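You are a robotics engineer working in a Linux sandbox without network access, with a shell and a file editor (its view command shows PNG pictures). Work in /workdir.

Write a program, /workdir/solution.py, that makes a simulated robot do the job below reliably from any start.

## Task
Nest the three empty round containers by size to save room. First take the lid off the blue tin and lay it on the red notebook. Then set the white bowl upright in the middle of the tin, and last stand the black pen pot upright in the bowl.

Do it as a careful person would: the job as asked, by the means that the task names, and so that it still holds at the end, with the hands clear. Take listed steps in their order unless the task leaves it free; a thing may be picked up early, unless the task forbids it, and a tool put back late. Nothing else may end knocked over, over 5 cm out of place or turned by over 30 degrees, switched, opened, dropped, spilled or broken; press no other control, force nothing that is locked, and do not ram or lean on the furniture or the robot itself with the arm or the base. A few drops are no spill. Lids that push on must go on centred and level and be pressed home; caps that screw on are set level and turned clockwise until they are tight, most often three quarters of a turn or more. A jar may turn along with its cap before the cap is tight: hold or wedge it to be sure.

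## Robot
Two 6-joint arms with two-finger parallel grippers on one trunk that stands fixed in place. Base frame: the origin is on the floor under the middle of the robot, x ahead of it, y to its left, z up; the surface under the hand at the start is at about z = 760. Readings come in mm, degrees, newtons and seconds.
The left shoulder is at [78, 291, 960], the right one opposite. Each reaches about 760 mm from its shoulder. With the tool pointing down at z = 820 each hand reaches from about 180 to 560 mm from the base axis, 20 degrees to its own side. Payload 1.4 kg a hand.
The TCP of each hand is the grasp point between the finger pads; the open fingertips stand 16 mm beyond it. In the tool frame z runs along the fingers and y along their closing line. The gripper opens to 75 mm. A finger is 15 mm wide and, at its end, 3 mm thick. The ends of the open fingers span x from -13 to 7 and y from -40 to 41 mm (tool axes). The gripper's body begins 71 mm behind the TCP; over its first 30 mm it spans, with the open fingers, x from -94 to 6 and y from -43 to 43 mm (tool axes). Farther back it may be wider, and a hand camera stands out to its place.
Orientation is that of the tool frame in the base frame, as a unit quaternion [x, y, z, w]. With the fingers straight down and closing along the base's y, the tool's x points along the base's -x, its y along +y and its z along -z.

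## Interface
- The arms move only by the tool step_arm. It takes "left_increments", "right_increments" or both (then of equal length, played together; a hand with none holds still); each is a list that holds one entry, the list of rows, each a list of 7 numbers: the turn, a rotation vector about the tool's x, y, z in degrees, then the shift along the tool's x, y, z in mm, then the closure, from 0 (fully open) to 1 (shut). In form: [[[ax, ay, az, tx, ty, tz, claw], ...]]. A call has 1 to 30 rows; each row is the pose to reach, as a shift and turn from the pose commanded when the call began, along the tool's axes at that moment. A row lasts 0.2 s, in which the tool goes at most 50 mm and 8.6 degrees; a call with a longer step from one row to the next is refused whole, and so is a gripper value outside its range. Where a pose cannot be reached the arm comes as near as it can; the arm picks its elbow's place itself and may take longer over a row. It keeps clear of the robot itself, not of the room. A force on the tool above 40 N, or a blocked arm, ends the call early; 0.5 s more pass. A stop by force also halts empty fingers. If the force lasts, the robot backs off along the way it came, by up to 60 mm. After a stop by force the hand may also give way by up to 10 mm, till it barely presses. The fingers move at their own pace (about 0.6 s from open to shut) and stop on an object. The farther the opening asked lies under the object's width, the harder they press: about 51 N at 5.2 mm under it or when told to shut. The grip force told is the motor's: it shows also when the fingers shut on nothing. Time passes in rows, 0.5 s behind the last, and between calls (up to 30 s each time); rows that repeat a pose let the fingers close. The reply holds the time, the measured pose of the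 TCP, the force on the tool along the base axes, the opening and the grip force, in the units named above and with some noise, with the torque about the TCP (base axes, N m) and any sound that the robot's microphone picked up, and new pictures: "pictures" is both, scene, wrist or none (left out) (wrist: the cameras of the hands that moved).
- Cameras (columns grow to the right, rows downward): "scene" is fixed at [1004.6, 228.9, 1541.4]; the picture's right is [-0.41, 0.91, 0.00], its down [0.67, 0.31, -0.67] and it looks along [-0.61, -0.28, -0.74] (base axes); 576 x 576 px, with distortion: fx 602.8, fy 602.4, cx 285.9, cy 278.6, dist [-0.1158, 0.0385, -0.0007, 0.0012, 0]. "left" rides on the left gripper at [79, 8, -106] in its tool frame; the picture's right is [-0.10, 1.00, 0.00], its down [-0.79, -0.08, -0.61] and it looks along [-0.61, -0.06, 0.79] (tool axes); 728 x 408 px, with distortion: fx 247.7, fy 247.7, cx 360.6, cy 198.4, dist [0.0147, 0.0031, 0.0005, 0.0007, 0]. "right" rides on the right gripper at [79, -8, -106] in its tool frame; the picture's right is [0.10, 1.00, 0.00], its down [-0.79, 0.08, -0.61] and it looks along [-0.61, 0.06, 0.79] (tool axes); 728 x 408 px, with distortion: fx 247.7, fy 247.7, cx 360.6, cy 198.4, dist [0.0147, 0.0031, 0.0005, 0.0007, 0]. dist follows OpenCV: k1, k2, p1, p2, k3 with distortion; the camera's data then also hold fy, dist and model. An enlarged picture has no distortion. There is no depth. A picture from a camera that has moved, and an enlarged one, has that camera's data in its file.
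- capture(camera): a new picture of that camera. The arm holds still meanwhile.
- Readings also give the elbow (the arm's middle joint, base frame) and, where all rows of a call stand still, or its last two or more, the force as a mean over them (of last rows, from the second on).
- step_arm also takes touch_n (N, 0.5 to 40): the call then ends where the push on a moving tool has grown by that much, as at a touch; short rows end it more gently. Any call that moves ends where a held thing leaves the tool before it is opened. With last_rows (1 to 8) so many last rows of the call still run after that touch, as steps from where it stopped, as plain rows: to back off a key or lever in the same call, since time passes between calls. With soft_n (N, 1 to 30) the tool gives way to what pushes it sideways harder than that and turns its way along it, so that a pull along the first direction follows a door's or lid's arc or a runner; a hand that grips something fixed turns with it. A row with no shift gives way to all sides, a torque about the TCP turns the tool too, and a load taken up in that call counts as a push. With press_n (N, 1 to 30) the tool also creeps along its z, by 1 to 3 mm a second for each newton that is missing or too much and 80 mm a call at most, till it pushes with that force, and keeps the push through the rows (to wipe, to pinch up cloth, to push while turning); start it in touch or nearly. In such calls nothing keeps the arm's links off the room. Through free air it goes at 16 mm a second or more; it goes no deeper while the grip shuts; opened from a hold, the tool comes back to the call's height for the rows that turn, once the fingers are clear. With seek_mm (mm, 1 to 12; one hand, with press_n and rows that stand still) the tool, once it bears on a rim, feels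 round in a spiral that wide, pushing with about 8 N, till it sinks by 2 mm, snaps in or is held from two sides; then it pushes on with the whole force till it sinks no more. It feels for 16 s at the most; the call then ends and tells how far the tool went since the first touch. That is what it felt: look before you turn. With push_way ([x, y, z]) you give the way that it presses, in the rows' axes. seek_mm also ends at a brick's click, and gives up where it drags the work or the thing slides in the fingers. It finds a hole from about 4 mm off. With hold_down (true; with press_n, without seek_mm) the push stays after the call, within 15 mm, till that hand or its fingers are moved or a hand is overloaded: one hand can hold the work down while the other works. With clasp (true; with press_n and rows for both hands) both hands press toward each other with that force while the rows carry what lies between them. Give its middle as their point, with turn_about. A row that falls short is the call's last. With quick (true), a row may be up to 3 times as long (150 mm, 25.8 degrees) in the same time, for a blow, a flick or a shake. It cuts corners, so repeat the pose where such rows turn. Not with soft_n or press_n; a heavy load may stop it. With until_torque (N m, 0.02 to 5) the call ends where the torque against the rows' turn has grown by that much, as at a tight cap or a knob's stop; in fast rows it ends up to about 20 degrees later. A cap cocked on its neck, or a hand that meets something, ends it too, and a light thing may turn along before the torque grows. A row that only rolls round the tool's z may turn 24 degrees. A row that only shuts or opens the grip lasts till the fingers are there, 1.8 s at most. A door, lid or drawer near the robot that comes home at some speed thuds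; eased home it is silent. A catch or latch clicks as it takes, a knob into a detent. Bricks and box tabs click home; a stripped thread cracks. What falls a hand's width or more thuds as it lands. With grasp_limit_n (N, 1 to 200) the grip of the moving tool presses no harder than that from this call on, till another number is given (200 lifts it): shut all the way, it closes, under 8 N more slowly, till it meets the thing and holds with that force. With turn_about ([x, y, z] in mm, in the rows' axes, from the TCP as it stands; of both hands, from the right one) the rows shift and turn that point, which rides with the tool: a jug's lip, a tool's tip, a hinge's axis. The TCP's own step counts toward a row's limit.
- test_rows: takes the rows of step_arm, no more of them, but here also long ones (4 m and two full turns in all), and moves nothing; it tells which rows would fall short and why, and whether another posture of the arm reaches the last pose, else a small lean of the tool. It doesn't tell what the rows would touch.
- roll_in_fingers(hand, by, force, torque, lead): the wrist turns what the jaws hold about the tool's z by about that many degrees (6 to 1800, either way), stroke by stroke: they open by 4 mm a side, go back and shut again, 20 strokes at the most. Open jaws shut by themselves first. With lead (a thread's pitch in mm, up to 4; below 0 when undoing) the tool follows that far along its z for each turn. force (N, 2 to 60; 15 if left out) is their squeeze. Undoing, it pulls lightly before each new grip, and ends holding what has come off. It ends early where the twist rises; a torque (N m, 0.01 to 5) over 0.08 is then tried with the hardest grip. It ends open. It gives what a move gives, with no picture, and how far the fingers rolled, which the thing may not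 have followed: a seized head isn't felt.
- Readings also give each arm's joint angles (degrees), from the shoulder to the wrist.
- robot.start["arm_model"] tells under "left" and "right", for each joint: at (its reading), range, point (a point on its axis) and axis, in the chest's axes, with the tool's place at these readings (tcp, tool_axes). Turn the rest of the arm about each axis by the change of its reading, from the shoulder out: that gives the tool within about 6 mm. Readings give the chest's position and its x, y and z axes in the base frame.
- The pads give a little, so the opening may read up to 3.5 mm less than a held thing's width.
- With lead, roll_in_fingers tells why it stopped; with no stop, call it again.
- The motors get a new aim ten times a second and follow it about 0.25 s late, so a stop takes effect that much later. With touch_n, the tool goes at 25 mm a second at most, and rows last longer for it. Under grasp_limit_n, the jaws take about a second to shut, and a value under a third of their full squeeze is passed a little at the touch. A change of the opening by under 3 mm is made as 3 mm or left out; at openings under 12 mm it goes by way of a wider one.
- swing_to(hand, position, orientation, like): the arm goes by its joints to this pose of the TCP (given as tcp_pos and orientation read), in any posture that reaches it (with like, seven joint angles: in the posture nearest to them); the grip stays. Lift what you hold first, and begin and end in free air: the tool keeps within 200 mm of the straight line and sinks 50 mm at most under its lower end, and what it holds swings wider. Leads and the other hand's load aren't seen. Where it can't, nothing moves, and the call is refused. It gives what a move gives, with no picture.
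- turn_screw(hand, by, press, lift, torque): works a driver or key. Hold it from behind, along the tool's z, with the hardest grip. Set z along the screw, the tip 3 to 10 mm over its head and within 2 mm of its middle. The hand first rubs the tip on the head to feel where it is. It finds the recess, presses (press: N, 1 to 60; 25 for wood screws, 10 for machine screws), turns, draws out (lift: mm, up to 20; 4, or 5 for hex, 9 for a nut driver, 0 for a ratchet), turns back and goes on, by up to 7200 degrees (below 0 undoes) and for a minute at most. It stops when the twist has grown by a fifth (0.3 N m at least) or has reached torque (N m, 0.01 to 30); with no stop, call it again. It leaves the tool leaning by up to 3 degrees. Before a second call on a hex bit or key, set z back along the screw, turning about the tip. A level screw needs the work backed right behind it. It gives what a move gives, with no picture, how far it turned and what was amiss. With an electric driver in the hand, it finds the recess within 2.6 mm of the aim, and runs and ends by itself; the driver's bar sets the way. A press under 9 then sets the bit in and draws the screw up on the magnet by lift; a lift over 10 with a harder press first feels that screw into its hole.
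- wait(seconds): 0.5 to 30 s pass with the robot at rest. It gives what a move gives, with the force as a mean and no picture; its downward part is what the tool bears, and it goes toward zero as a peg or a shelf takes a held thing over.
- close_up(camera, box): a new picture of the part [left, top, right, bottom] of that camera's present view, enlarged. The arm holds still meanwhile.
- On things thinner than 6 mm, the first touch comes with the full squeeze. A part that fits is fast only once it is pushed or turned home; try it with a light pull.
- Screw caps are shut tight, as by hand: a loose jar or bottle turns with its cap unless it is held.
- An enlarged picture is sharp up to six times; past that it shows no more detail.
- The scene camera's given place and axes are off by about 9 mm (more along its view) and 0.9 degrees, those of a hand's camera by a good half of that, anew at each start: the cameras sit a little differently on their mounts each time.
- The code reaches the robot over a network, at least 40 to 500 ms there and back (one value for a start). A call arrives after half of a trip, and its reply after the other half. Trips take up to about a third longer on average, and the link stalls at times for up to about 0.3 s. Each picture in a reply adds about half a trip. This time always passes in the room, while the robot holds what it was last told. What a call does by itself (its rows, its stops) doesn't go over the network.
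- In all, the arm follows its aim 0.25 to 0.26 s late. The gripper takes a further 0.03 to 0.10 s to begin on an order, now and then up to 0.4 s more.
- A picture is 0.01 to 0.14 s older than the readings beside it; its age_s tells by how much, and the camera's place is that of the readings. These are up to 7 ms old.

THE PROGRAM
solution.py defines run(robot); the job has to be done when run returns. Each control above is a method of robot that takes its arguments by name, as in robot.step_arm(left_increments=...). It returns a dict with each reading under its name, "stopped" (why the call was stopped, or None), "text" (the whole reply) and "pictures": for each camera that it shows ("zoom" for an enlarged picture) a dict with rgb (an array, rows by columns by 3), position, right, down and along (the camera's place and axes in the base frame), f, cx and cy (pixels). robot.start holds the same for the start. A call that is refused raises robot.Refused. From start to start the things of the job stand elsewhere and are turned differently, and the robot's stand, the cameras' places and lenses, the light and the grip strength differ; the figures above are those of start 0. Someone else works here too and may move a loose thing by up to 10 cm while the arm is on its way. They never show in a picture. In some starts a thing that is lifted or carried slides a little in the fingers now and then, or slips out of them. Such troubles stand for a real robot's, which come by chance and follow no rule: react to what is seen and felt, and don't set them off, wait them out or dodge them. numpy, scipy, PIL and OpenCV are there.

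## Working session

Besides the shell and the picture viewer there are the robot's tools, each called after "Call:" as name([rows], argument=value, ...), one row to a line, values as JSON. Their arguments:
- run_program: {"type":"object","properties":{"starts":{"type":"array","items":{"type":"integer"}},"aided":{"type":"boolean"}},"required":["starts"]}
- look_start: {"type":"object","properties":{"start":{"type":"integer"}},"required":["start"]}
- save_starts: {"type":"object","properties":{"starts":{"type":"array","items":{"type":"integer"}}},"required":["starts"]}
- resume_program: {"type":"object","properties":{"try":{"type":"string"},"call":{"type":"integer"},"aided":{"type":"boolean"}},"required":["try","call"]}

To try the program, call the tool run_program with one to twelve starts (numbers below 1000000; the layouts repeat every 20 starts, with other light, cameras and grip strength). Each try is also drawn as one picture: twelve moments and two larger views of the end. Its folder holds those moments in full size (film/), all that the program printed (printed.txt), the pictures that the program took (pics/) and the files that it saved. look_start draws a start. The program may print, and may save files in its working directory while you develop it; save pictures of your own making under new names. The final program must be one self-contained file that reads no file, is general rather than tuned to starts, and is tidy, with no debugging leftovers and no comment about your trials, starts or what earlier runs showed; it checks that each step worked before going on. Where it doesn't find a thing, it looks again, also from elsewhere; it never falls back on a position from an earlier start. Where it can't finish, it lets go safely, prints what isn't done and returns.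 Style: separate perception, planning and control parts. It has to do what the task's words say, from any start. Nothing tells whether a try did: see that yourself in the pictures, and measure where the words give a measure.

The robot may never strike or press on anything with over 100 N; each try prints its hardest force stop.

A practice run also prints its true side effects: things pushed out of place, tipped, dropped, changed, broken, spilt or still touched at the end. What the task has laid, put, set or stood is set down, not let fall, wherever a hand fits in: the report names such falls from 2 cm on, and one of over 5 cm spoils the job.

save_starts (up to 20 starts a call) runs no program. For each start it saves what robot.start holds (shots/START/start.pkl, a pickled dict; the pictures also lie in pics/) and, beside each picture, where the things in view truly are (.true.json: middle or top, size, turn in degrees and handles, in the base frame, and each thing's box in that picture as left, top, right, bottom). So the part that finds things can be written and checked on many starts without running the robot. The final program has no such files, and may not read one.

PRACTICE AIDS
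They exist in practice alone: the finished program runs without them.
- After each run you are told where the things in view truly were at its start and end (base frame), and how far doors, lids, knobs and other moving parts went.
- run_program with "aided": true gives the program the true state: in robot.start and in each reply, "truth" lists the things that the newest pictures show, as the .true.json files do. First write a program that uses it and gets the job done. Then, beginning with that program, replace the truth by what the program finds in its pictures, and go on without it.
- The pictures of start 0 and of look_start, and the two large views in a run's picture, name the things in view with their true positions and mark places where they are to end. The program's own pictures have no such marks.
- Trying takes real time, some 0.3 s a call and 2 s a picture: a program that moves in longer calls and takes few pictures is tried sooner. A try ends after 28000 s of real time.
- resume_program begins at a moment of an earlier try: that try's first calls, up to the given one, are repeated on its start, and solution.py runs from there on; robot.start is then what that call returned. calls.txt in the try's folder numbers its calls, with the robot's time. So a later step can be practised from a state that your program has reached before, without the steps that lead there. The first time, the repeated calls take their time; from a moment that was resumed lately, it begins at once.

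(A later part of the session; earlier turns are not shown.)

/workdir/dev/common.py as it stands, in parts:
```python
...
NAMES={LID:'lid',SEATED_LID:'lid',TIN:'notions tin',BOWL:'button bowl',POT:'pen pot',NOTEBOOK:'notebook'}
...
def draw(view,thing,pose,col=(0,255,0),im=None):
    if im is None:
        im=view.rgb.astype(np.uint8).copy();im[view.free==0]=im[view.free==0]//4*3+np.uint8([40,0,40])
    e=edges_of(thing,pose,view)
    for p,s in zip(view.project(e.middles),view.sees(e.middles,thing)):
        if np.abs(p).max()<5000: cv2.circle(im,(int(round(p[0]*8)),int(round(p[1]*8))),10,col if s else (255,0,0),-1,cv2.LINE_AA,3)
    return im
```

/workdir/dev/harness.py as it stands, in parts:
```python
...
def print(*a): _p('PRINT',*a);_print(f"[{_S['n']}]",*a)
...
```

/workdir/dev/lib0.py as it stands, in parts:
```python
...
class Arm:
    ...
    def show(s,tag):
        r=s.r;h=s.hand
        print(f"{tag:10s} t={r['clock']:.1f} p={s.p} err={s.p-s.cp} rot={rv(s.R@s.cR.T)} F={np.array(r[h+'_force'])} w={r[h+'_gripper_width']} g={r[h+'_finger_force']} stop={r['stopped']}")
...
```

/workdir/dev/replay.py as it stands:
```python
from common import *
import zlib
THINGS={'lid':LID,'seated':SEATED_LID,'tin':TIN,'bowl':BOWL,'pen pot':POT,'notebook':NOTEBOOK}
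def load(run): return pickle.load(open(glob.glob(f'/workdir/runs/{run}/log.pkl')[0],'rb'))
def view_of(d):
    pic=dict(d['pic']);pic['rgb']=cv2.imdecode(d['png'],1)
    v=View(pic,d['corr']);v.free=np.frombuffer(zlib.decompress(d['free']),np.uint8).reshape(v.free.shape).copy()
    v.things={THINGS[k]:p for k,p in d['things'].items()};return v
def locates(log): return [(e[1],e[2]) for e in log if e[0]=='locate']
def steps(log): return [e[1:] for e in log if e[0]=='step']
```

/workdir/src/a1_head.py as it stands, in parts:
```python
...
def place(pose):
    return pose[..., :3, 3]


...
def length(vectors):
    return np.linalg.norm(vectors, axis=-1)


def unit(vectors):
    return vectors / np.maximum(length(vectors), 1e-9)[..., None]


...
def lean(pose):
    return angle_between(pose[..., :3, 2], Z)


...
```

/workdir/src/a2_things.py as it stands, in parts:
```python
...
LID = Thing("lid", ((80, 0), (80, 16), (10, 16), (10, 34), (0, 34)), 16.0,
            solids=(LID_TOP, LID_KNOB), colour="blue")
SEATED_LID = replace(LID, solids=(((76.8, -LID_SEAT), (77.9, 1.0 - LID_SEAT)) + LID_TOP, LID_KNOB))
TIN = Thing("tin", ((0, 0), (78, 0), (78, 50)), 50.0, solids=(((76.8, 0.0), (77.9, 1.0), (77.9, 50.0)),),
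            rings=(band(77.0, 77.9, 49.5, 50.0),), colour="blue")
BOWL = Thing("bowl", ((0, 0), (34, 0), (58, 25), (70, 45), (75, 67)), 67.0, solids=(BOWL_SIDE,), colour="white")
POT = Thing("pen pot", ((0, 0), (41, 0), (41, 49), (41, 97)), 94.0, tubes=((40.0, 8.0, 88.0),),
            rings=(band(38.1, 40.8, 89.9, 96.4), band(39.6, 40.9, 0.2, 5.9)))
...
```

```bash
cd /workdir && grep -n "survey\|pick_up\|give_up" runs/008_start10/trace.txt | cut -c1-200 | head -12; grep "locate scene lid" runs/008_start10/trace.txt | sed -n 1,9p | cut -c1-200; tail -5 runs/008_start10/trace.txt | cut -c1-200; echo; grep -B1 "PRINT" runs/008_start12/trace.txt | grep locate | cut -c1-200; grep "grasps" runs/008_start12/trace.txt | cut -c1-120 | uniq -f2
```

```text
7:[9 8s]   survey []tin [ 400.9 -119.6  760. ] 0.0; lid [ 400.9 -119.6  796. ] 0.0; bowl [546.6 173.7 760. ] 0.0; pen pot [ 633.5 -136.7  760. ] 0.0; notebook [ 260. -408.  773.] 0.0;
8:[9 8s] pick_up lid
46:[48 56s]   survey []tin [ 402.1 -119.3  760. ] 0.0; lid [ 292.5 -405.   775.8] 0.8; bowl [546.5 173.6 760. ] 0.0; pen pot [ 633.5 -136.7  760. ] 0.0; notebook [ 260. -408.  773.] 0.0;
47:[48 56s] pick_up bowl
93:[96 124s]   survey []tin [ 400.3 -120.4  760. ] 0.0; lid [ 292.8 -404.7  776. ] 0.8; bowl [ 399.8 -122.1  767. ] 0.0; pen pot [ 633.5 -136.7  760. ] 0.0; notebook [ 260. -408.  773.] 0.0;
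94:[96 124s] pick_up pen pot
140:[138 182s]   survey []tin [ 400.1 -120.6  760. ] 0.0; lid [ 292.8 -404.7  776. ] 0.8; bowl [ 399.8 -122.1  767. ] 0.0; pen pot [ 391.3 -129.   775.1] 0.4; notebook [ 260. -408.  773.] 0.0;
141:[138 182s] pick_up pen pot
189:[180 236s]   survey []tin [ 400.3 -120.4  760. ] 0.0; lid [ 292.8 -404.6  776.1] 0.8; bowl [ 399.9 -122.   767. ] 0.0; pen pot [ 392.3 -128.8  775.3] 0.6; notebook [ 260. -408.  773.] 0.0;
190:[180 236s] pick_up pen pot
239:[220 289s]   survey []tin [ 400.2 -120.5  760. ] 0.0; lid [ 291.7 -405.9  775.3] 0.8; bowl [ 399.9 -122.   767. ] 0.0; pen pot [ 391.2 -128.7  775.3] 1.1; notebook [ 260. -408.  773.] 0.0;
240:[220 289s] pick_up pen pot
[23 30s]   locate scene lid OK [ 401.7 -119.8  818.8] lean 1.0 d [1.8 1.9 0.9] dt 0.8 seen 0.76 sup 0.86 sc 1.43 0.2s T [ 404. -110.  834.] foot 816.0 tilt 1
[27 38s]   locate scene lid OK [ 289.6 -402.1  800.5] lean 6.5 d [3.8 2.2 2.4] dt 0.8 seen 0.77 sup 0.86 sc 1.91 0.2s T [ 295. -392.  816.] foot 785.0 tilt 7
[31 42s]   locate scene lid OK [ 286.7 -408.   796.9] lean 0.9 d [-1.4 -1.4 -0.8] dt 0.4 seen 0.78 sup 0.86 sc 1.89 0.2s T [ 295. -393.  815.] foot 796.0 tilt 1
[35 44s]   locate scene lid OK [ 291.4 -403.5  783.7] lean 0.5 d [4.4 3.4 3.2] dt 0.6 seen 0.77 sup 1.00 sc 1.89 0.2s T [ 294. -393.  798.] foot 779.0 tilt 1
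[40 49s]   locate scene lid OK [ 291.8 -405.6  775.4] lean 0.8 d [3.8 4.3 2.4] dt 0.3 seen 0.79 sup 1.00 sc 1.96 0.2s T [ 295. -395.  790.] foot 773.0 tilt 0
[44 56s]   locate scene lid OK [ 292.5 -405.   775.8] lean 0.8 d [4.2 4.2 2.9] dt 0.2 seen 1.00 sup 0.95 sc 1.95 0.3s T [ 295. -395.  790.] foot 773.0 tilt 0
[92 124s]   locate scene lid OK [ 292.8 -404.7  776. ] lean 0.8 d [0.3 0.3 0.2] dt 0.0 seen 1.00 sup 0.96 sc 1.95 0.2s T [ 295. -395.  790.] foot 773.0 tilt 0
[134 182s]   locate scene lid OK [ 292.8 -404.7  776. ] lean 0.8 d [0. 0. 0.] dt 0.0 seen 1.00 sup 0.95 sc 1.96 0.3s T [ 295. -395.  790.] foot 773.0 tilt 0
[176 236s]   locate scene lid OK [ 292.8 -404.6  776.1] lean 0.8 d [0. 0. 0.] dt 0.0 seen 1.00 sup 0.96 sc 1.95 0.2s T [ 295. -395.  790.] foot 773.0 tilt 0
[727 953s]   locate scene pen pot OK [ 391.8 -128.8  775. ] lean 1.0 d [-6.5 -5.6 -7.1] dt 0.8 seen 0.61 sup 0.84 sc 1.09 0.4s T [ 405. -110.  830.] foot 780.0 tilt 1
[727 953s]   learn right err [  0.5   2.6  -0.3  -3.6  -2.6  -0.9 -20.5 -12.9  12.9]
[728 956s]   set_fingers (26.0,) width 25.8
[728 956s] give_up
[728 956s] put_aside

[53 89s]   locate left bowl FAIL [615.1  11.7 758.2] lean 1.4 d [ 1.8 -8.7 -1.9] dt 1.4 seen 0.78 sup 0.19 sc 0.16 0.1s T [646.  95. 794.] foot 760.0 tilt 0
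[66 117s]   locate right bowl FAIL [679.1  85.5 849.2] lean 116.7 d [-25.2  -0.5   3.9] dt 3.2 seen 0.87 sup 0.23 sc 0.46 0.2s T [646.  95. 794.] foot 760.0 tilt 0
[77 143s]   locate right bowl FAIL [679.8  91.9 859. ] lean 113.7 d [-26.    6.3  16.9] dt 2.9 seen 0.87 sup 0.23 sc 0.45 0.3s T [646.  95. 794.] foot 760.0 tilt 0
[88 171s]   locate right bowl FAIL [707.8 117.3 829.8] lean 109.7 d [-1.  25.2 -7.9] dt 6.2 seen 1.00 sup 0.46 sc 0.81 0.3s T [646.  95. 794.] foot 760.0 tilt 0
[99 197s]   locate right bowl FAIL [677.6  88.6 848.3] lean 112.2 d [-28.5   3.6   8.1] dt 4.0 seen 0.87 sup 0.41 sc 0.52 0.1s T [646.  95. 794.] foot 760.0 tilt 0
[110 223s]   locate right bowl FAIL [718.6  80.1 855.7] lean 114.7 d [12.5 -7.8 12.2] dt 0.7 seen 0.89 sup 0.38 sc 0.46 0.2s T [646.  95. 794.] foot 760.0 tilt 0
[121 252s]   locate right bowl FAIL [719.9 115.1 825.8] lean 111.9 d [ 12.6  27.5 -14.6] dt 3.0 seen 1.00 sup 0.54 sc 0.87 0.1s T [646.  95. 794.] foot 760.0 tilt 0
[132 280s]   locate right bowl FAIL [720.1 115.3 826.1] lean 112.1 d [ 12.6  26.7 -14.4] dt 2.9 seen 1.00 sup 0.50 sc 0.89 0.3s T [646.  95. 794.] foot 760.0 tilt 0
[145 312s]   locate right bowl FAIL [695.1  95.9 835.7] lean 112.7 d [-12.3   5.2  -5.5] dt 2.8 seen 0.90 sup 0.45 sc 0.81 0.2s T [646.  95. 794.] foot 760.0 tilt 0
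[161 349s]   locate right bowl FAIL [723.1  80.7 841.9] lean 115.7 d [-0.  -1.6 -2.6] dt 1.7 seen 0.65 sup 0.47 sc 0.87 0.1s T [677.  80. 795.] foot 759.0 tilt 1
[217 455s]   locate right pen pot OK [ 724.2 -222.9  792.1] lean 4.9 d [-14.2 -34.8  31.8] dt 4.9 seen 0.38 sup 0.88 sc 0.95 0.2s T [ 726. -187.  809.] foot 760.0 tilt 0
[225 472s]   locate right pen pot OK [ 724.6 -222.9  792. ] lean 4.9 d [-13.7 -34.6  31.7] dt 4.9 seen 0.38 sup 0.82 sc 0.90 0.2s T [ 726. -187.  809.] foot 760.0 tilt 0
[233 489s]   locate right pen pot OK [ 724.7 -223.1  792. ] lean 4.9 d [-13.7 -34.7  31.7] dt 4.9 seen 0.38 sup 0.91 sc 0.92 0.6s T [ 726. -187.  809.] foot 760.0 tilt 0
[241 506s]   locate right pen pot OK [ 724.2 -222.8  791.9] lean 4.8 d [-14.1 -34.6  31.6] dt 4.8 seen 0.38 sup 0.81 sc 0.87 0.3s T [ 726. -187.  809.] foot 760.0 tilt 0
[249 523s]   locate right pen pot OK [ 724.4 -222.8  792. ] lean 4.9 d [-13.9 -34.6  31.7] dt 4.9 seen 0.39 sup 0.87 sc 0.94 0.2s T [ 726. -187.  809.] foot 760.0 tilt 0
[257 540s]   locate right pen pot OK [ 724.3 -222.7  792. ] lean 4.8 d [-13.8 -34.4  31.6] dt 4.8 seen 0.39 sup 0.87 sc 0.89 0.2s T [ 726. -187.  809.] foot 760.0 tilt 0
[9 8s]   grasps [('right', 1.1, 15), ('right', 1.3, 22), ('right', 1.9, 30)]
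[48 72s]   grasps [('left', 0.7, 19), ('left', 0.7, 19), ('left', 0.7, 16)]
[63 102s]   grasps [('right', 4.8, 19), ('right', 5.0, 34), ('right', 5.0, 25)]
[74 130s]   grasps [('right', 4.8, 19), ('right', 5.0, 34), ('right', 5.2, 25)]
[85 156s]   grasps [('right', 4.9, 34), ('right', 4.9, 19), ('right', 5.3, 25)]
[96 185s]   grasps [('right', 5.0, 19), ('right', 5.1, 34), ('right', 5.1, 25)]
[107 211s]   grasps [('right', 5.0, 19), ('right', 5.1, 25), ('right', 5.1, 34)]
[118 237s]   grasps [('right', 5.0, 25), ('right', 5.1, 19), ('right', 5.2, 34)]
[129 265s]   grasps [('right', 5.0, 25), ('right', 5.0, 19), ('right', 5.3, 34)]
[140 292s]   grasps [('right', 4.9, 25), ('right', 4.9, 19), ('right', 5.2, 34)]
[153 326s]   grasps [('right', 4.8, 34), ('right', 5.2, 40), ('right', 5.6, 25)]
[171 364s]   grasps [('left', 1.8, 34), ('left', 1.8, 34), ('left', 1.9, 40)]
[215 445s]   grasps [('right', 5.0, 60), ('right', 5.1, 60), ('right', 5.3, 64)]
```

```bash
cd /workdir && cat > dev/show.py <<'EOF'
# show.py out cols run:call[:thing] ...
from replay import *
ims=[];logs={}
for a in sys.argv[3:]:
    run,n,*th=a.split(':')
    if run not in logs: logs[run]=locates(load(run))
    ds=[d for m,d in logs[run] if m==int(n)]
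    v=view_of(ds[0]);im=None
    for d in ds:
        if not th or th[0]==d['name']: im=draw(v,THINGS[d['name']],d['res'][0],(0,255,0) if d['res'][4] else (255,255,0),im)
    s=min(408/im.shape[0],728/im.shape[1]);im=cv2.resize(im,None,fx=s,fy=s,interpolation=cv2.INTER_AREA)
    cv2.putText(im,a,(4,14),0,0.5,(255,255,255),1);ims.append(im)
c=int(sys.argv[2]);W=max(i.shape[1] for i in ims)
ims=[np.pad(i,((0,408-i.shape[0]),(0,W-i.shape[1]),(0,0))) for i in ims];ims+=[ims[0]*0]*(-len(ims)%c)
cv2.imwrite(sys.argv[1],np.vstack([np.hstack(ims[i:i+c]) for i in range(0,len(ims),c)])[...,::-1])
EOF
cd dev && python3 show.py /tmp/a.png 2 008_start12:53 008_start12:217 008_start2:48 008_start5:3
```

```text
(no output)
```

View /tmp/a.png

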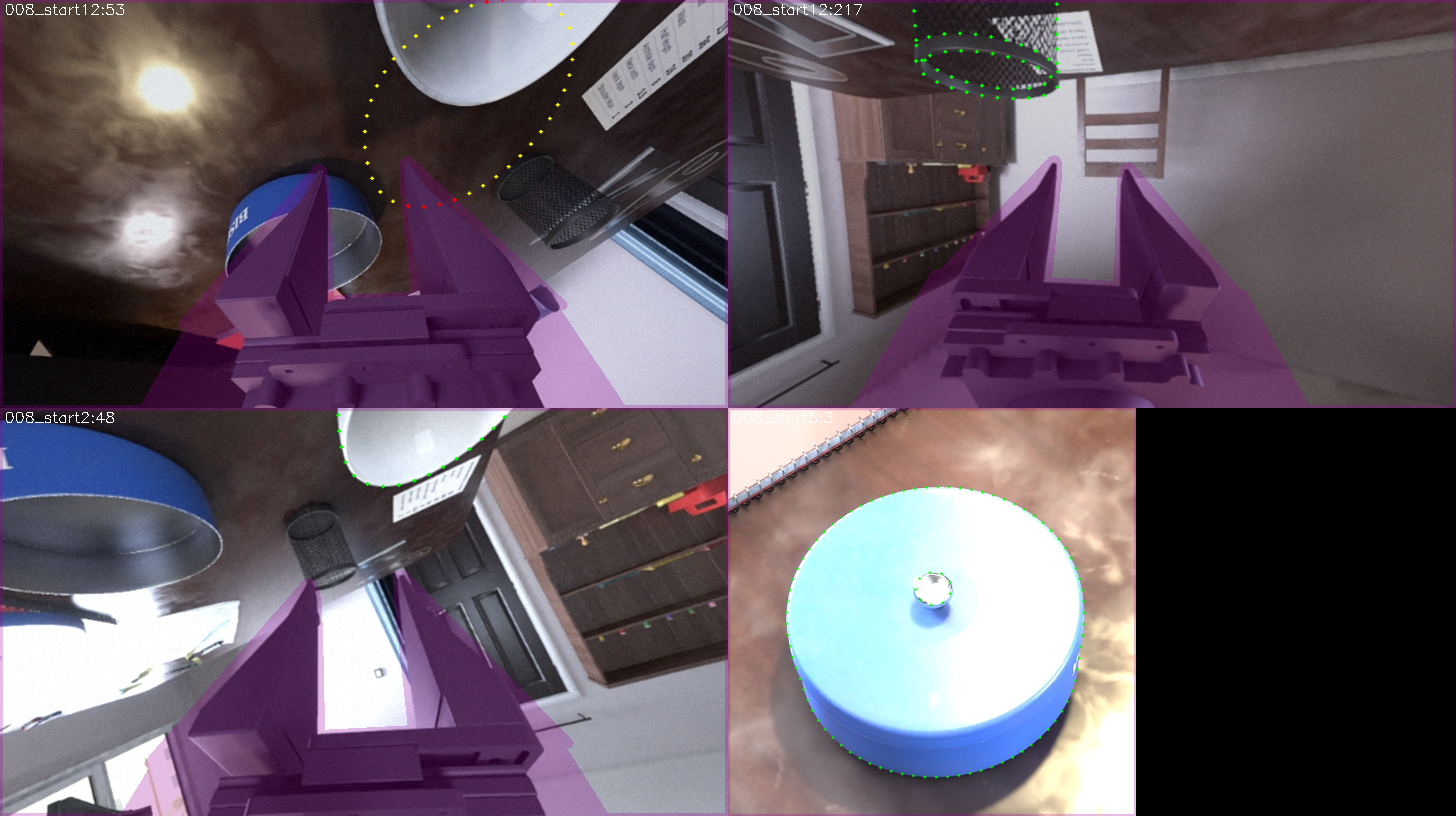

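```bash
cd /workdir && grep "learn right\|pick_up\|locate right.* OK" runs/008_start12/trace.txt | cut -c1-170 | head -32; echo; for s in 0 2 3 4 6 7 8 9 10 11 12; do echo "== $s"; grep -A2 "set_down notebook" runs/008_start$s/trace.txt | grep "locate" | cut -c1-190|head -1;  grep -A2 "set_down tin" runs/008_start$s/trace.txt | grep "locate" | cut -c1-190|head -1; grep -A2 "set_down bowl" runs/008_start$s/trace.txt | grep "locate" | cut -c1-190|head -1; done
```

```text
[9 8s] pick_up lid
[11 20s]   locate right seated OK [439.9 -74.3 796.9] lean 0.7 d [-7.3 -4.   0.9] dt 0.7 seen 0.67 sup 1.00 sc 1.86 0.2s T [440. -73. 813.] foot 796.0 tilt 0
[11 20s]   learn right err [ 0.   0.2 -0.1 -0.8 -0.2 -0.1  1.9  1.8 -0.3]
[15 27s]   locate right seated OK [447.6 -69.7 796.3] lean 0.1 d [0.3 0.6 0.3] dt 0.1 seen 0.59 sup 1.00 sc 1.85 0.2s T [440. -73. 813.] foot 796.0 tilt 0
[15 27s]   learn right err [ 0.   0.2 -0.  -1.  -0.2 -0.1  1.2  1.3 -0.4]
[17 31s]   locate right seated OK [446.8 -69.8 795.5] lean 0.3 d [-0.6  0.5 -0.5] dt 0.3 seen 0.50 sup 1.00 sc 1.80 0.2s T [440. -73. 813.] foot 796.0 tilt 0
[17 31s]   learn right err [-0.   0.1 -0.  -1.1 -0.1 -0.1  1.2  0.3 -0.4]
[22 39s]   locate right lid OK [448.7 -70.1 822.5] lean 0.2 d [ 0.7 -0.2  0.1] dt 0.2 seen 0.68 sup 0.89 sc 1.66 0.2s T [441. -72. 839.] foot 822.0 tilt 0
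[23 39s]   learn right err [-0.   0.1 -0.  -1.4 -0.2 -0.1 -0.1 -0.1 -0.5]
[25 45s]   locate right lid OK [ 310.5 -283.   799.3] lean 0.8 d [0.4 0.  0.1] dt 0.2 seen 0.68 sup 1.00 sc 1.96 0.1s T [ 303. -283.  816.] foot 798.0 tilt 1
[26 45s]   learn right err [ 0.2 -0.2  0.  -1.2 -0.  -0.5  2.2 -1.4 -2.4]
[30 50s]   locate right lid OK [ 306.3 -284.   797. ] lean 0.7 d [-0.3  0.3 -0.1] dt 0.1 seen 0.68 sup 1.00 sc 1.99 0.2s T [ 298. -286.  815.] foot 796.0 tilt 1
[31 50s]   learn right err [ 0.3 -0.2  0.  -1.2 -0.1 -0.5  2.3 -1.9 -2.4]
[34 55s]   locate right lid OK [ 308.1 -283.8  780. ] lean 0.3 d [ 0.1 -0.2  0. ] dt 0.1 seen 0.68 sup 0.97 sc 1.94 0.2s T [ 299. -285.  798.] foot 781.0 tilt 0
[35 55s]   learn right err [ 0.3 -0.2 -0.  -1.2 -0.1 -0.5  2.3 -1.9 -2.4]
[39 61s]   locate right lid OK [ 308.4 -284.   772.1] lean 0.0 d [0.2 0.1 0. ] dt 0.1 seen 0.68 sup 0.97 sc 1.96 0.1s T [ 299. -285.  790.] foot 773.0 tilt 0
[40 61s]   learn right err [ 0.3 -0.2 -0.  -1.3 -0.1 -0.5  2.3 -1.8 -2.3]
[48 72s] pick_up bowl
[63 102s] pick_up bowl
[74 130s] pick_up bowl
[85 156s] pick_up bowl
[96 185s] pick_up bowl
[107 211s] pick_up bowl
[118 237s] pick_up bowl
[129 265s] pick_up bowl
[140 292s] pick_up bowl
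[143 308s]   locate right bowl OK [721.8 116.4 825.5] lean 112.4 d [ 14.6  28.1 -15.4] dt 2.5 seen 1.00 sup 0.58 sc 0.85 0.2s T [646.  95. 794.] foot 760.0 tilt 0
[143 308s]   learn right err [  0.2  -0.8   0.5  -3.2  -0.7  -4.  -11.6 -20.2  -0.7]
[153 326s] pick_up bowl
[156 341s]   locate right bowl OK [731.1  95.1 844.3] lean 121.7 d [10.9  9.3 -6.4] dt 5.5 seen 0.73 sup 0.59 sc 1.02 0.1s T [662.  87. 794.] foot 760.0 tilt 0
[156 341s]   learn right err [  0.5  -2.3   0.5  -1.3  -3.6  -0.6 -21.5 -23.    2.8]
[171 364s] pick_up bowl

== 0
[25 38s]   locate left lid OK [ 287.  -147.   799.5] lean 0.6 d [ 0.4  0.1 -0. ] dt 0.3 seen 0.67 sup 0.93 sc 1.73 0.2s T [ 279. -146.  813.] foot 796.0 tilt 0
[68 101s]   locate left bowl OK [486.4 -35.6 840.5] lean 1.2 d [-0.  -0.2 -0.5] dt 0.1 seen 0.82 sup 1.00 sc 1.88 0.1s T [479. -38. 873.] foot 837.0 tilt 1
[111 169s]   locate right pen pot OK [487.  -36.4 861.8] lean 0.6 d [ 0.5 -0.3  0.2] dt 0.3 seen 0.63 sup 0.90 sc 0.93 0.6s T [480. -43. 909.] foot 860.0 tilt 1
== 2
[24 33s]   locate right lid OK [ 327.5 -301.2  798.7] lean 0.3 d [ 0.3  0.2 -0.4] dt 0.2 seen 0.62 sup 0.97 sc 2.12 0.3s T [ 326. -290.  816.] foot 799.0 tilt 0
[65 80s]   locate left bowl OK [735.3  83.8 782.3] lean 2.0 d [-0.7  2.  -0.3] dt 0.2 seen 0.45 sup 0.88 sc 2.23 0.1s T [731.  97. 816.] foot 779.0 tilt 2
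[172 223s]   locate right pen pot OK [ 447.6 -170.3  863.6] lean 0.7 d [-0.2 -0.  -0.4] dt 0.1 seen 0.58 sup 0.85 sc 0.91 0.3s T [ 444. -160.  913.] foot 863.0 tilt 1
== 3
[23 33s]   locate right lid OK [ 287.4 -336.   798.1] lean 0.9 d [-0.4  0.8 -0. ] dt 1.2 seen 0.78 sup 0.88 sc 1.68 0.2s T [ 297. -334.  816.] foot 796.0 tilt 1
[84 108s]   locate left bowl OK [ 397.8 -106.7  838.2] lean 0.8 d [-0.2 -0.3  0.7] dt 0.5 seen 0.63 sup 0.97 sc 1.90 0.1s T [ 401. -103.  869.] foot 835.0 tilt 0
[139 182s]   locate right pen pot OK [ 400.6 -113.8  861.8] lean 0.4 d [ 1.   0.5 -0.5] dt 0.4 seen 0.76 sup 0.76 sc 0.86 0.3s T [ 408. -110.  911.] foot 862.0 tilt 1
== 4
[27 49s]   locate right lid OK [ 398.9 -267.1  798.8] lean 0.3 d [-0.1  0.2 -0.2] dt 0.0 seen 0.78 sup 0.98 sc 2.20 0.2s T [ 396. -271.  817.] foot 799.0 tilt 1
[90 159s]   locate left bowl OK [480.  -27.5 830.4] lean 1.2 d [ 0.2  0.7 -0.7] dt 0.5 seen 0.80 sup 1.00 sc 2.26 0.1s T [478. -35. 863.] foot 826.0 tilt 2
[132 237s]   locate right pen pot OK [479.8 -28.9 859.7] lean 0.3 d [ 0.4  0.4 -0.3] dt 0.2 seen 0.76 sup 0.83 sc 0.96 0.3s T [478. -36. 908.] foot 858.0 tilt 0
== 6
[28 49s]   locate right lid OK [ 289.3 -342.8  797.7] lean 0.6 d [ 0.7 -1.2  0.1] dt 0.2 seen 0.64 sup 0.86 sc 1.43 0.1s T [ 296. -336.  812.] foot 793.0 tilt 1
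[78 122s]   locate left bowl OK [475.8 -41.1 841.9] lean 1.2 d [ 0.1 -0.2 -0.2] dt 0.1 seen 0.65 sup 0.97 sc 2.28 0.2s T [477. -42. 875.] foot 839.0 tilt 1
[120 193s]   locate right pen pot OK [473.6 -38.8 852.2] lean 1.6 d [-0.   0.4 -0.6] dt 0.4 seen 0.75 sup 0.74 sc 0.85 0.2s T [483. -35. 902.] foot 852.0 tilt 1
== 7
[26 50s]   locate right lid OK [ 319.4 -333.   801.7] lean 0.8 d [-0.1 -0.6 -0.5] dt 0.7 seen 0.64 sup 0.97 sc 1.89 0.1s T [ 323. -324.  820.] foot 800.0 tilt 1
[97 175s]   locate right bowl OK [ 465.8 -115.4  830.5] lean 1.6 d [-0.1 -0.1  0.1] dt 0.2 seen 0.60 sup 1.00 sc 2.07 0.3s T [ 469. -108.  865.] foot 828.0 tilt 1
[142 258s]   locate right pen pot OK [ 473.1 -118.7  859.6] lean 0.5 d [-0.4  0.   0. ] dt 0.2 seen 0.67 sup 0.78 sc 0.86 0.3s T [ 476. -111.  911.] foot 861.0 tilt 1
== 8
[25 44s]   locate right lid OK [ 300.9 -315.6  798.9] lean 0.3 d [-0.5  0.5 -0.3] dt 0.1 seen 0.78 sup 0.95 sc 2.29 0.6s T [ 293. -310.  816.] foot 797.0 tilt 1
[69 112s]   locate left bowl OK [448.9 -75.9 836.6] lean 0.6 d [-0.5 -0.5  0.2] dt 0.2 seen 0.81 sup 1.00 sc 2.23 0.1s T [440. -73. 868.] foot 833.0 tilt 0
[107 176s]   locate right pen pot OK [451.  -77.2 858.2] lean 0.5 d [ 0.   0.2 -0.2] dt 0.3 seen 0.85 sup 0.84 sc 0.94 0.2s T [438. -78. 905.] foot 856.0 tilt 1
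== 9
[23 41s]   locate right lid OK [ 559.  -499.8  802.5] lean 1.5 d [ 0.5 -0.1 -0.9] dt 0.7 seen 0.80 sup 0.87 sc 1.68 0.2s T [ 555. -489.  823.] foot 801.0 tilt 3
[61 98s]   locate right bowl OK [ 514.  -199.1  835.1] lean 0.7 d [ 0.3  0.3 -0.3] dt 0.4 seen 0.79 sup 0.97 sc 1.81 0.2s T [ 511. -185.  871.] foot 836.0 tilt 0
[103 168s]   locate left pen pot OK [ 515.  -200.4  870. ] lean 1.4 d [-2.5  1.3  0.2] dt 0.5 seen 0.58 sup 0.76 sc 0.86 0.3s T [ 515. -191.  917.] foot 867.0 tilt 1
== 10
[26 38s]   locate right lid OK [ 285.6 -404.4  798.1] lean 6.8 d [-0.2  2.3 -0.5] dt 6.5 seen 0.79 sup 0.93 sc 1.90 0.4s T [ 295. -392.  816.] foot 785.0 tilt 7
[69 92s]   locate left bowl OK [ 403.2 -118.   833.5] lean 0.8 d [ 2.1  1.2 -5.9] dt 0.9 seen 0.58 sup 0.97 sc 2.17 0.3s T [ 411. -106.  864.] foot 829.0 tilt 1
[119 161s]   locate right pen pot OK [ 402.8 -119.2  865.3] lean 0.7 d [ 0.4 -0.2  0.2] dt 0.4 seen 0.85 sup 0.82 sc 1.06 0.4s T [ 408. -109.  915.] foot 865.0 tilt 1
== 11
[22 28s]   locate right lid OK [ 372.9 -267.8  811.6] lean 0.3 d [ 0.2 -0.4  0.1] dt 0.2 seen 0.80 sup 0.98 sc 2.20 0.1s T [ 355. -254.  827.] foot 809.0 tilt 1
[61 75s]   locate left bowl OK [458.  -81.4 837.7] lean 0.3 d [ 0.2  0.1 -0.5] dt 0.1 seen 0.79 sup 1.00 sc 2.61 0.2s T [445. -71. 869.] foot 834.0 tilt 1
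[107 139s]   locate right pen pot OK [451.9 -86.7 858.6] lean 0.4 d [-2.1 -0.3  0. ] dt 0.1 seen 0.78 sup 0.79 sc 0.97 0.2s T [435. -81. 907.] foot 858.0 tilt 0
== 12
[25 45s]   locate right lid OK [ 310.5 -283.   799.3] lean 0.8 d [0.4 0.  0.1] dt 0.2 seen 0.68 sup 1.00 sc 1.96 0.1s T [ 303. -283.  816.] foot 798.0 tilt 1
[190 409s]   locate left bowl OK [445.4 -71.1 827.5] lean 0.5 d [-0.2  0.2  0.1] dt 0.3 seen 0.62 sup 1.00 sc 2.29 0.2s T [438. -76. 860.] foot 825.0 tilt 1
```

```bash
cd /workdir && cat > dev/t12.py <<'EOF'
# scene-fit errors against truth: along the line of sight and across, relative to the first table fits
from replay import *
import os
for run in sorted(glob.glob('/workdir/runs/'+sys.argv[1]+'*'),key=lambda r:int(r.split('start')[1])):
    run=os.path.basename(run);rows={}
    for n,d in locates(load(run)):
        if d['tag'][1]!='scene' or not d['res'][4] or n<9 or n>260: continue
        th=THINGS[d['name']];o=d['truth'].get(NAMES[th])
        if not o or th is SEATED_LID: continue
        h={LID:17,TIN:25,BOWL:33.6,POT:49}[th];p=d['res'][0];c=place(p)+h*p[:3,2]
        where='table' if o['foot_top_z'][0]<761 else 'up'
        if th is POT and where=='up' and o['foot_top_z'][0]<810 and length(np.array(o['centre'][:2])-d['truth']['button bowl']['centre'][:2])<30: where='inbowl'
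        if th is TIN and length(np.array(o['centre'][:2])-d['truth']['button bowl']['centre'][:2])<30: where='wbowl'
        e=c-o['centre'];eye=np.array(d['pic']['position']);s=unit(c-eye)
        rows.setdefault((th.name,where),[]).append(np.r_[e[2]/s[2],(e-s*e[2]/s[2])[:2],lean(p)-o['tilt']])
    print(run)
    for k,v in sorted(rows.items()): v=np.array(v);print('   ',k,len(v),'depth,x,y,tilt',np.median(v,0),'sd',v.std(0))
EOF
cd dev && python3 t12.py 008 | head -100
```

```text
008_start0
    ('bowl', 'table') 1 depth,x,y,tilt [-1.1  6.3  3.7  0.3] sd [0. 0. 0. 0.]
    ('bowl', 'up') 10 depth,x,y,tilt [-1.9  7.8  2.7  0.3] sd [0.7 0.9 0.4 0.3]
    ('lid', 'up') 8 depth,x,y,tilt [ 2.1 10.5  3.1  0.6] sd [1.3 1.  0.4 0.4]
    ('pen pot', 'inbowl') 4 depth,x,y,tilt [ 0.8  7.   2.5 -0.3] sd [0.5 0.3 0.3 0.4]
    ('pen pot', 'table') 2 depth,x,y,tilt [-5.2  6.8  2.4  0.8] sd [0.2 0.1 0.1 0.1]
    ('pen pot', 'up') 2 depth,x,y,tilt [-2.5  6.3  2.6  0.5] sd [1.  0.8 0.  0.3]
    ('tin', 'table') 1 depth,x,y,tilt [1.5 8.4 3.  0.3] sd [0. 0. 0. 0.]
    ('tin', 'wbowl') 5 depth,x,y,tilt [-1.1  7.7  2.7  0.9] sd [1.4 0.2 0.2 0.3]
008_start2
    ('bowl', 'table') 3 depth,x,y,tilt [ -0.6   5.4 -14.6   1.1] sd [0.4 0.  0.5 0.8]
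    ('bowl', 'up') 18 depth,x,y,tilt [  0.5   4.  -12.4   0. ] sd [1.4 1.3 1.5 0.7]
    ('lid', 'up') 10 depth,x,y,tilt [ -3.9   1.4 -11.3   0.6] sd [0.9 0.9 0.3 0.1]
    ('pen pot', 'inbowl') 4 depth,x,y,tilt [ -0.9   3.3 -11.7   0.2] sd [0.7 0.3 0.3 0.3]
    ('pen pot', 'table') 4 depth,x,y,tilt [  1.    2.8 -13.1   0.9] sd [1.3 0.2 0.5 0.1]
    ('pen pot', 'up') 2 depth,x,y,tilt [ -0.8   3.  -12.1   0.3] sd [0.5 0.4 1.2 0.3]
    ('tin', 'table') 3 depth,x,y,tilt [ -0.4   4.3 -12.8   1. ] sd [0.4 0.5 0.2 0.2]
    ('tin', 'wbowl') 5 depth,x,y,tilt [ -2.7   2.6 -12.    1. ] sd [2.7 0.3 0.2 0.3]
008_start3
    ('bowl', 'table') 2 depth,x,y,tilt [-1.2 -2.1 -3.8  0.4] sd [0.6 0.3 0.4 0. ]
    ('bowl', 'up') 10 depth,x,y,tilt [-2.4 -5.4 -2.3  0.5] sd [0.9 1.1 0.4 0.3]
    ('lid', 'up') 9 depth,x,y,tilt [-1.9 -9.2 -2.8  0.6] sd [0.5 1.2 0.3 0.5]
    ('pen pot', 'inbowl') 4 depth,x,y,tilt [ 7.6 -6.2 -2.6  0.4] sd [1.8 0.4 0.1 0.3]
    ('pen pot', 'table') 3 depth,x,y,tilt [ 0.2 -7.  -6.5  0.4] sd [0.2 0.  0.  0. ]
    ('pen pot', 'up') 2 depth,x,y,tilt [ 2.5 -6.5 -4.1 -0.3] sd [1.7 0.2 1.5 0. ]
    ('tin', 'table') 2 depth,x,y,tilt [ 2.2 -5.1 -2.   0.8] sd [0.1 0.1 0.1 0. ]
    ('tin', 'wbowl') 5 depth,x,y,tilt [-1.  -6.  -2.8  1.2] sd [2.  0.4 0.4 0.5]
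008_start4
    ('bowl', 'table') 2 depth,x,y,tilt [-0.5  2.2  7.2  0.4] sd [0.1 0.1 0.4 0.1]
    ('bowl', 'up') 10 depth,x,y,tilt [3.7 2.  6.9 0.4] sd [1.2 0.4 0.3 0.2]
    ('lid', 'up') 9 depth,x,y,tilt [1.1 1.1 6.9 0.2] sd [0.6 0.2 0.4 0.3]
    ('pen pot', 'inbowl') 4 depth,x,y,tilt [4.6 1.  7.5 0.4] sd [0.6 0.3 0.1 0.1]
    ('pen pot', 'table') 3 depth,x,y,tilt [0.  0.5 6.5 0.3] sd [0.1 0.  0.  0. ]
    ('pen pot', 'up') 2 depth,x,y,tilt [2.5 1.1 6.7 0. ] sd [1.9 0.1 0.9 0.1]
    ('tin', 'table') 2 depth,x,y,tilt [2.7 2.7 6.  0.4] sd [0.5 0.1 0.  0. ]
    ('tin', 'wbowl') 5 depth,x,y,tilt [-1.3  1.6  7.3  1. ] sd [1.6 0.1 0.2 0.1]
008_start5
    ('bowl', 'table') 5 depth,x,y,tilt [ 2.3 33.7 33.9  1.6] sd [ 3.1 16.8 12.   0.3]
    ('lid', 'up') 2 depth,x,y,tilt [15.5 37.5 39.6  3.3] sd [0.1 0.  0.  0. ]
    ('pen pot', 'table') 5 depth,x,y,tilt [ 5.9 31.8 33.9  1.4] sd [ 4.6 16.8 13.5  0.8]
    ('tin', 'table') 4 depth,x,y,tilt [ 9.2 38.1 40.4  1.8] sd [14.6 18.2 13.7  0.6]
008_start6
    ('bowl', 'table') 1 depth,x,y,tilt [ 1.  -2.  -1.5  0.6] sd [0. 0. 0. 0.]
    ('bowl', 'up') 10 depth,x,y,tilt [ 2.9  0.3 -2.7  0.5] sd [0.8 0.7 0.4 0.2]
    ('lid', 'up') 8 depth,x,y,tilt [ 1.8  2.4 -3.1  0.1] sd [0.9 0.6 0.4 0.3]
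    ('pen pot', 'inbowl') 4 depth,x,y,tilt [ 4.2 -0.7 -2.5  0.4] sd [1.4 0.3 0.4 0.4]
    ('pen pot', 'table') 2 depth,x,y,tilt [-0.7 -0.5 -1.5  0.6] sd [0. 0. 0. 0.]
    ('pen pot', 'up') 2 depth,x,y,tilt [ 1.4 -0.6 -2.  -0. ] sd [1.5 0.2 0.2 0. ]
    ('tin', 'table') 1 depth,x,y,tilt [ 3.7  0.6 -2.5  0.6] sd [0. 0. 0. 0.]
    ('tin', 'wbowl') 5 depth,x,y,tilt [-1.9 -0.6 -2.3  1.4] sd [1.8 0.4 0.1 0.2]
008_start7
    ('bowl', 'table') 2 depth,x,y,tilt [  0.2  -0.3 -10.    0.5] sd [0.1 0.3 0.4 0. ]
    ('bowl', 'up') 11 depth,x,y,tilt [-0.1 -2.  -7.5  0.3] sd [0.4 0.6 1.  0.3]
    ('lid', 'up') 9 depth,x,y,tilt [-2.2 -5.8 -7.   0.2] sd [0.9 1.1 0.3 0.5]
    ('pen pot', 'inbowl') 4 depth,x,y,tilt [ 1.3 -1.5 -7.7 -0. ] sd [0.7 0.3 0.1 0.4]
    ('pen pot', 'table') 3 depth,x,y,tilt [ -0.5  -4.2 -11.4   0.4] sd [0.1 0.1 0.  0. ]
    ('pen pot', 'up') 2 depth,x,y,tilt [ 1.  -2.4 -9.6  0.1] sd [0.6 1.4 2.3 0.2]
    ('tin', 'table') 2 depth,x,y,tilt [ 2.  -2.1 -7.3  1.2] sd [0.  0.  0.1 0.1]
    ('tin', 'wbowl') 5 depth,x,y,tilt [-1.5 -2.5 -8.   1.8] sd [2.4 0.2 0.8 0.3]
008_start8
    ('bowl', 'table') 1 depth,x,y,tilt [-1.8  9.5  0.1  0.5] sd [0. 0. 0. 0.]
    ('bowl', 'up') 10 depth,x,y,tilt [-1.  10.8 -1.6  0.5] sd [0.7 0.4 0.8 0.2]
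    ('lid', 'up') 8 depth,x,y,tilt [-2.8 12.3 -4.   0.3] sd [0.6 0.6 0.6 0.4]
    ('pen pot', 'inbowl') 4 depth,x,y,tilt [ 5.8  9.4 -2.4  0.3] sd [0.3 0.1 0.3 0. ]
    ('pen pot', 'table') 2 depth,x,y,tilt [ 2.3 10.7 -1.8  0.4] sd [0.2 0.  0.  0. ]
    ('pen pot', 'up') 2 depth,x,y,tilt [ 1.6  9.7 -2.6 -0.5] sd [0.6 0.6 0.1 0.1]
    ('tin', 'table') 1 depth,x,y,tilt [ 1.8 11.4 -1.8  0.6] sd [0. 0. 0. 0.]
    ('tin', 'wbowl') 5 depth,x,y,tilt [-1.9 10.4 -2.6  1. ] sd [2.1 0.4 0.4 0.2]
008_start9
    ('bowl', 'table') 1 depth,x,y,tilt [-2.3  2.5 -9.7  0.3] sd [0. 0. 0. 0.]
    ('bowl', 'up') 14 depth,x,y,tilt [-1.   3.2 -9.3  0.4] sd [0.4 0.3 0.4 0.3]
    ('lid', 'up') 9 depth,x,y,tilt [ 0.1  2.5 -9.4  0.3] sd [1.1 0.7 0.6 1. ]
    ('pen pot', 'inbowl') 9 depth,x,y,tilt [  8.4   2.1 -10.6   0.1] sd [3.5 1.3 2.4 0.4]
    ('pen pot', 'table') 2 depth,x,y,tilt [ 0.4  2.4 -9.7  0. ] sd [0. 0. 0. 0.]
    ('pen pot', 'up') 3 depth,x,y,tilt [  1.    2.7 -10.1  -0.3] sd [3.3 0.3 0.1 0.2]
    ('tin', 'table') 1 depth,x,y,tilt [ 4.6  3.4 -9.2  0.7] sd [0. 0. 0. 0.]
    ('tin', 'wbowl') 6 depth,x,y,tilt [ -2.    2.5 -10.4   1.2] sd [1.6 0.2 0.3 0.2]
008_start10
    ('bowl', 'table') 1 depth,x,y,tilt [ -2.4  -1.6 -11.2   0.8] sd [0. 0. 0. 0.]
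    ('bowl', 'up') 22 depth,x,y,tilt [ -2.8  -3.5 -11.9   0.8] sd [1.1 0.6 0.3 0.5]
    ('lid', 'up') 11 depth,x,y,tilt [ -5.6  -6.3 -13.4   0.8] sd [2.5 0.6 0.7 0.5]
    ('pen pot', 'inbowl') 19 depth,x,y,tilt [ 10.   -6.1 -12.9   0.1] sd [1.1 0.5 0.3 0.4]
    ('pen pot', 'table') 2 depth,x,y,tilt [  3.4  -6.5 -15.4   0.7] sd [0. 0. 0. 0.]
    ('pen pot', 'up') 5 depth,x,y,tilt [  6.4  -6.4 -12.6  -0.5] sd [1.9 0.3 1.1 0.5]
    ('tin', 'table') 1 depth,x,y,tilt [  2.5  -2.9 -11.5   0.3] sd [0. 0. 0. 0.]
    ('tin', 'wbowl') 8 depth,x,y,tilt [ -3.9  -4.7 -12.8   1.1] sd [2.3 0.4 0.3 0.2]
008_start11
    ('bowl', 'table') 1 depth,x,y,tilt [ 1.3 14.3 -8.2  0.7] sd [0. 0. 0. 0.]
    ('bowl', 'up') 10 depth,x,y,tilt [ -2.3  19.3 -10.1   0.3] sd [1.3 1.4 0.6 0.3]
    ('lid', 'up') 8 depth,x,y,tilt [ -0.1  21.5 -11.3   0.3] sd [0.6 0.9 0.6 0.3]
    ('pen pot', 'inbowl') 4 depth,x,y,tilt [  2.8  18.7 -10.6   0.3] sd [0.8 0.2 0.2 0.3]
    ('pen pot', 'table') 2 depth,x,y,tilt [-1.7 19.7 -8.2  0.3] sd [0.2 0.1 0.  0.1]
    ('pen pot', 'up') 2 depth,x,y,tilt [ 0.2 18.8 -9.3  0.5] sd [2.2 0.8 1.4 0.2]
    ('tin', 'table') 1 depth,x,y,tilt [  0.7  19.  -10.5   0.9] sd [0. 0. 0. 0.]
    ('tin', 'wbowl') 5 depth,x,y,tilt [ -2.3  18.6 -10.9   0.7] sd [0.9 0.2 0.1 0.2]
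008_start12
    ('bowl', 'table') 11 depth,x,y,tilt [-40.4  10.8   3.6 114.9] sd [15.4  2.4  0.4 44.2]
    ('bowl', 'up') 11 depth,x,y,tilt [0.3 7.4 2.  0.4] sd [0.5 0.8 0.9 0.3]
    ('lid', 'up') 22 depth,x,y,tilt [ 0.6 10.8  1.8  0.5] sd [0.5 0.8 0.3 0.2]
    ('pen pot', 'table') 17 depth,x,y,tilt [-5.2  7.1  4.1  0.9] sd [2.5 0.6 0.4 0.3]
```

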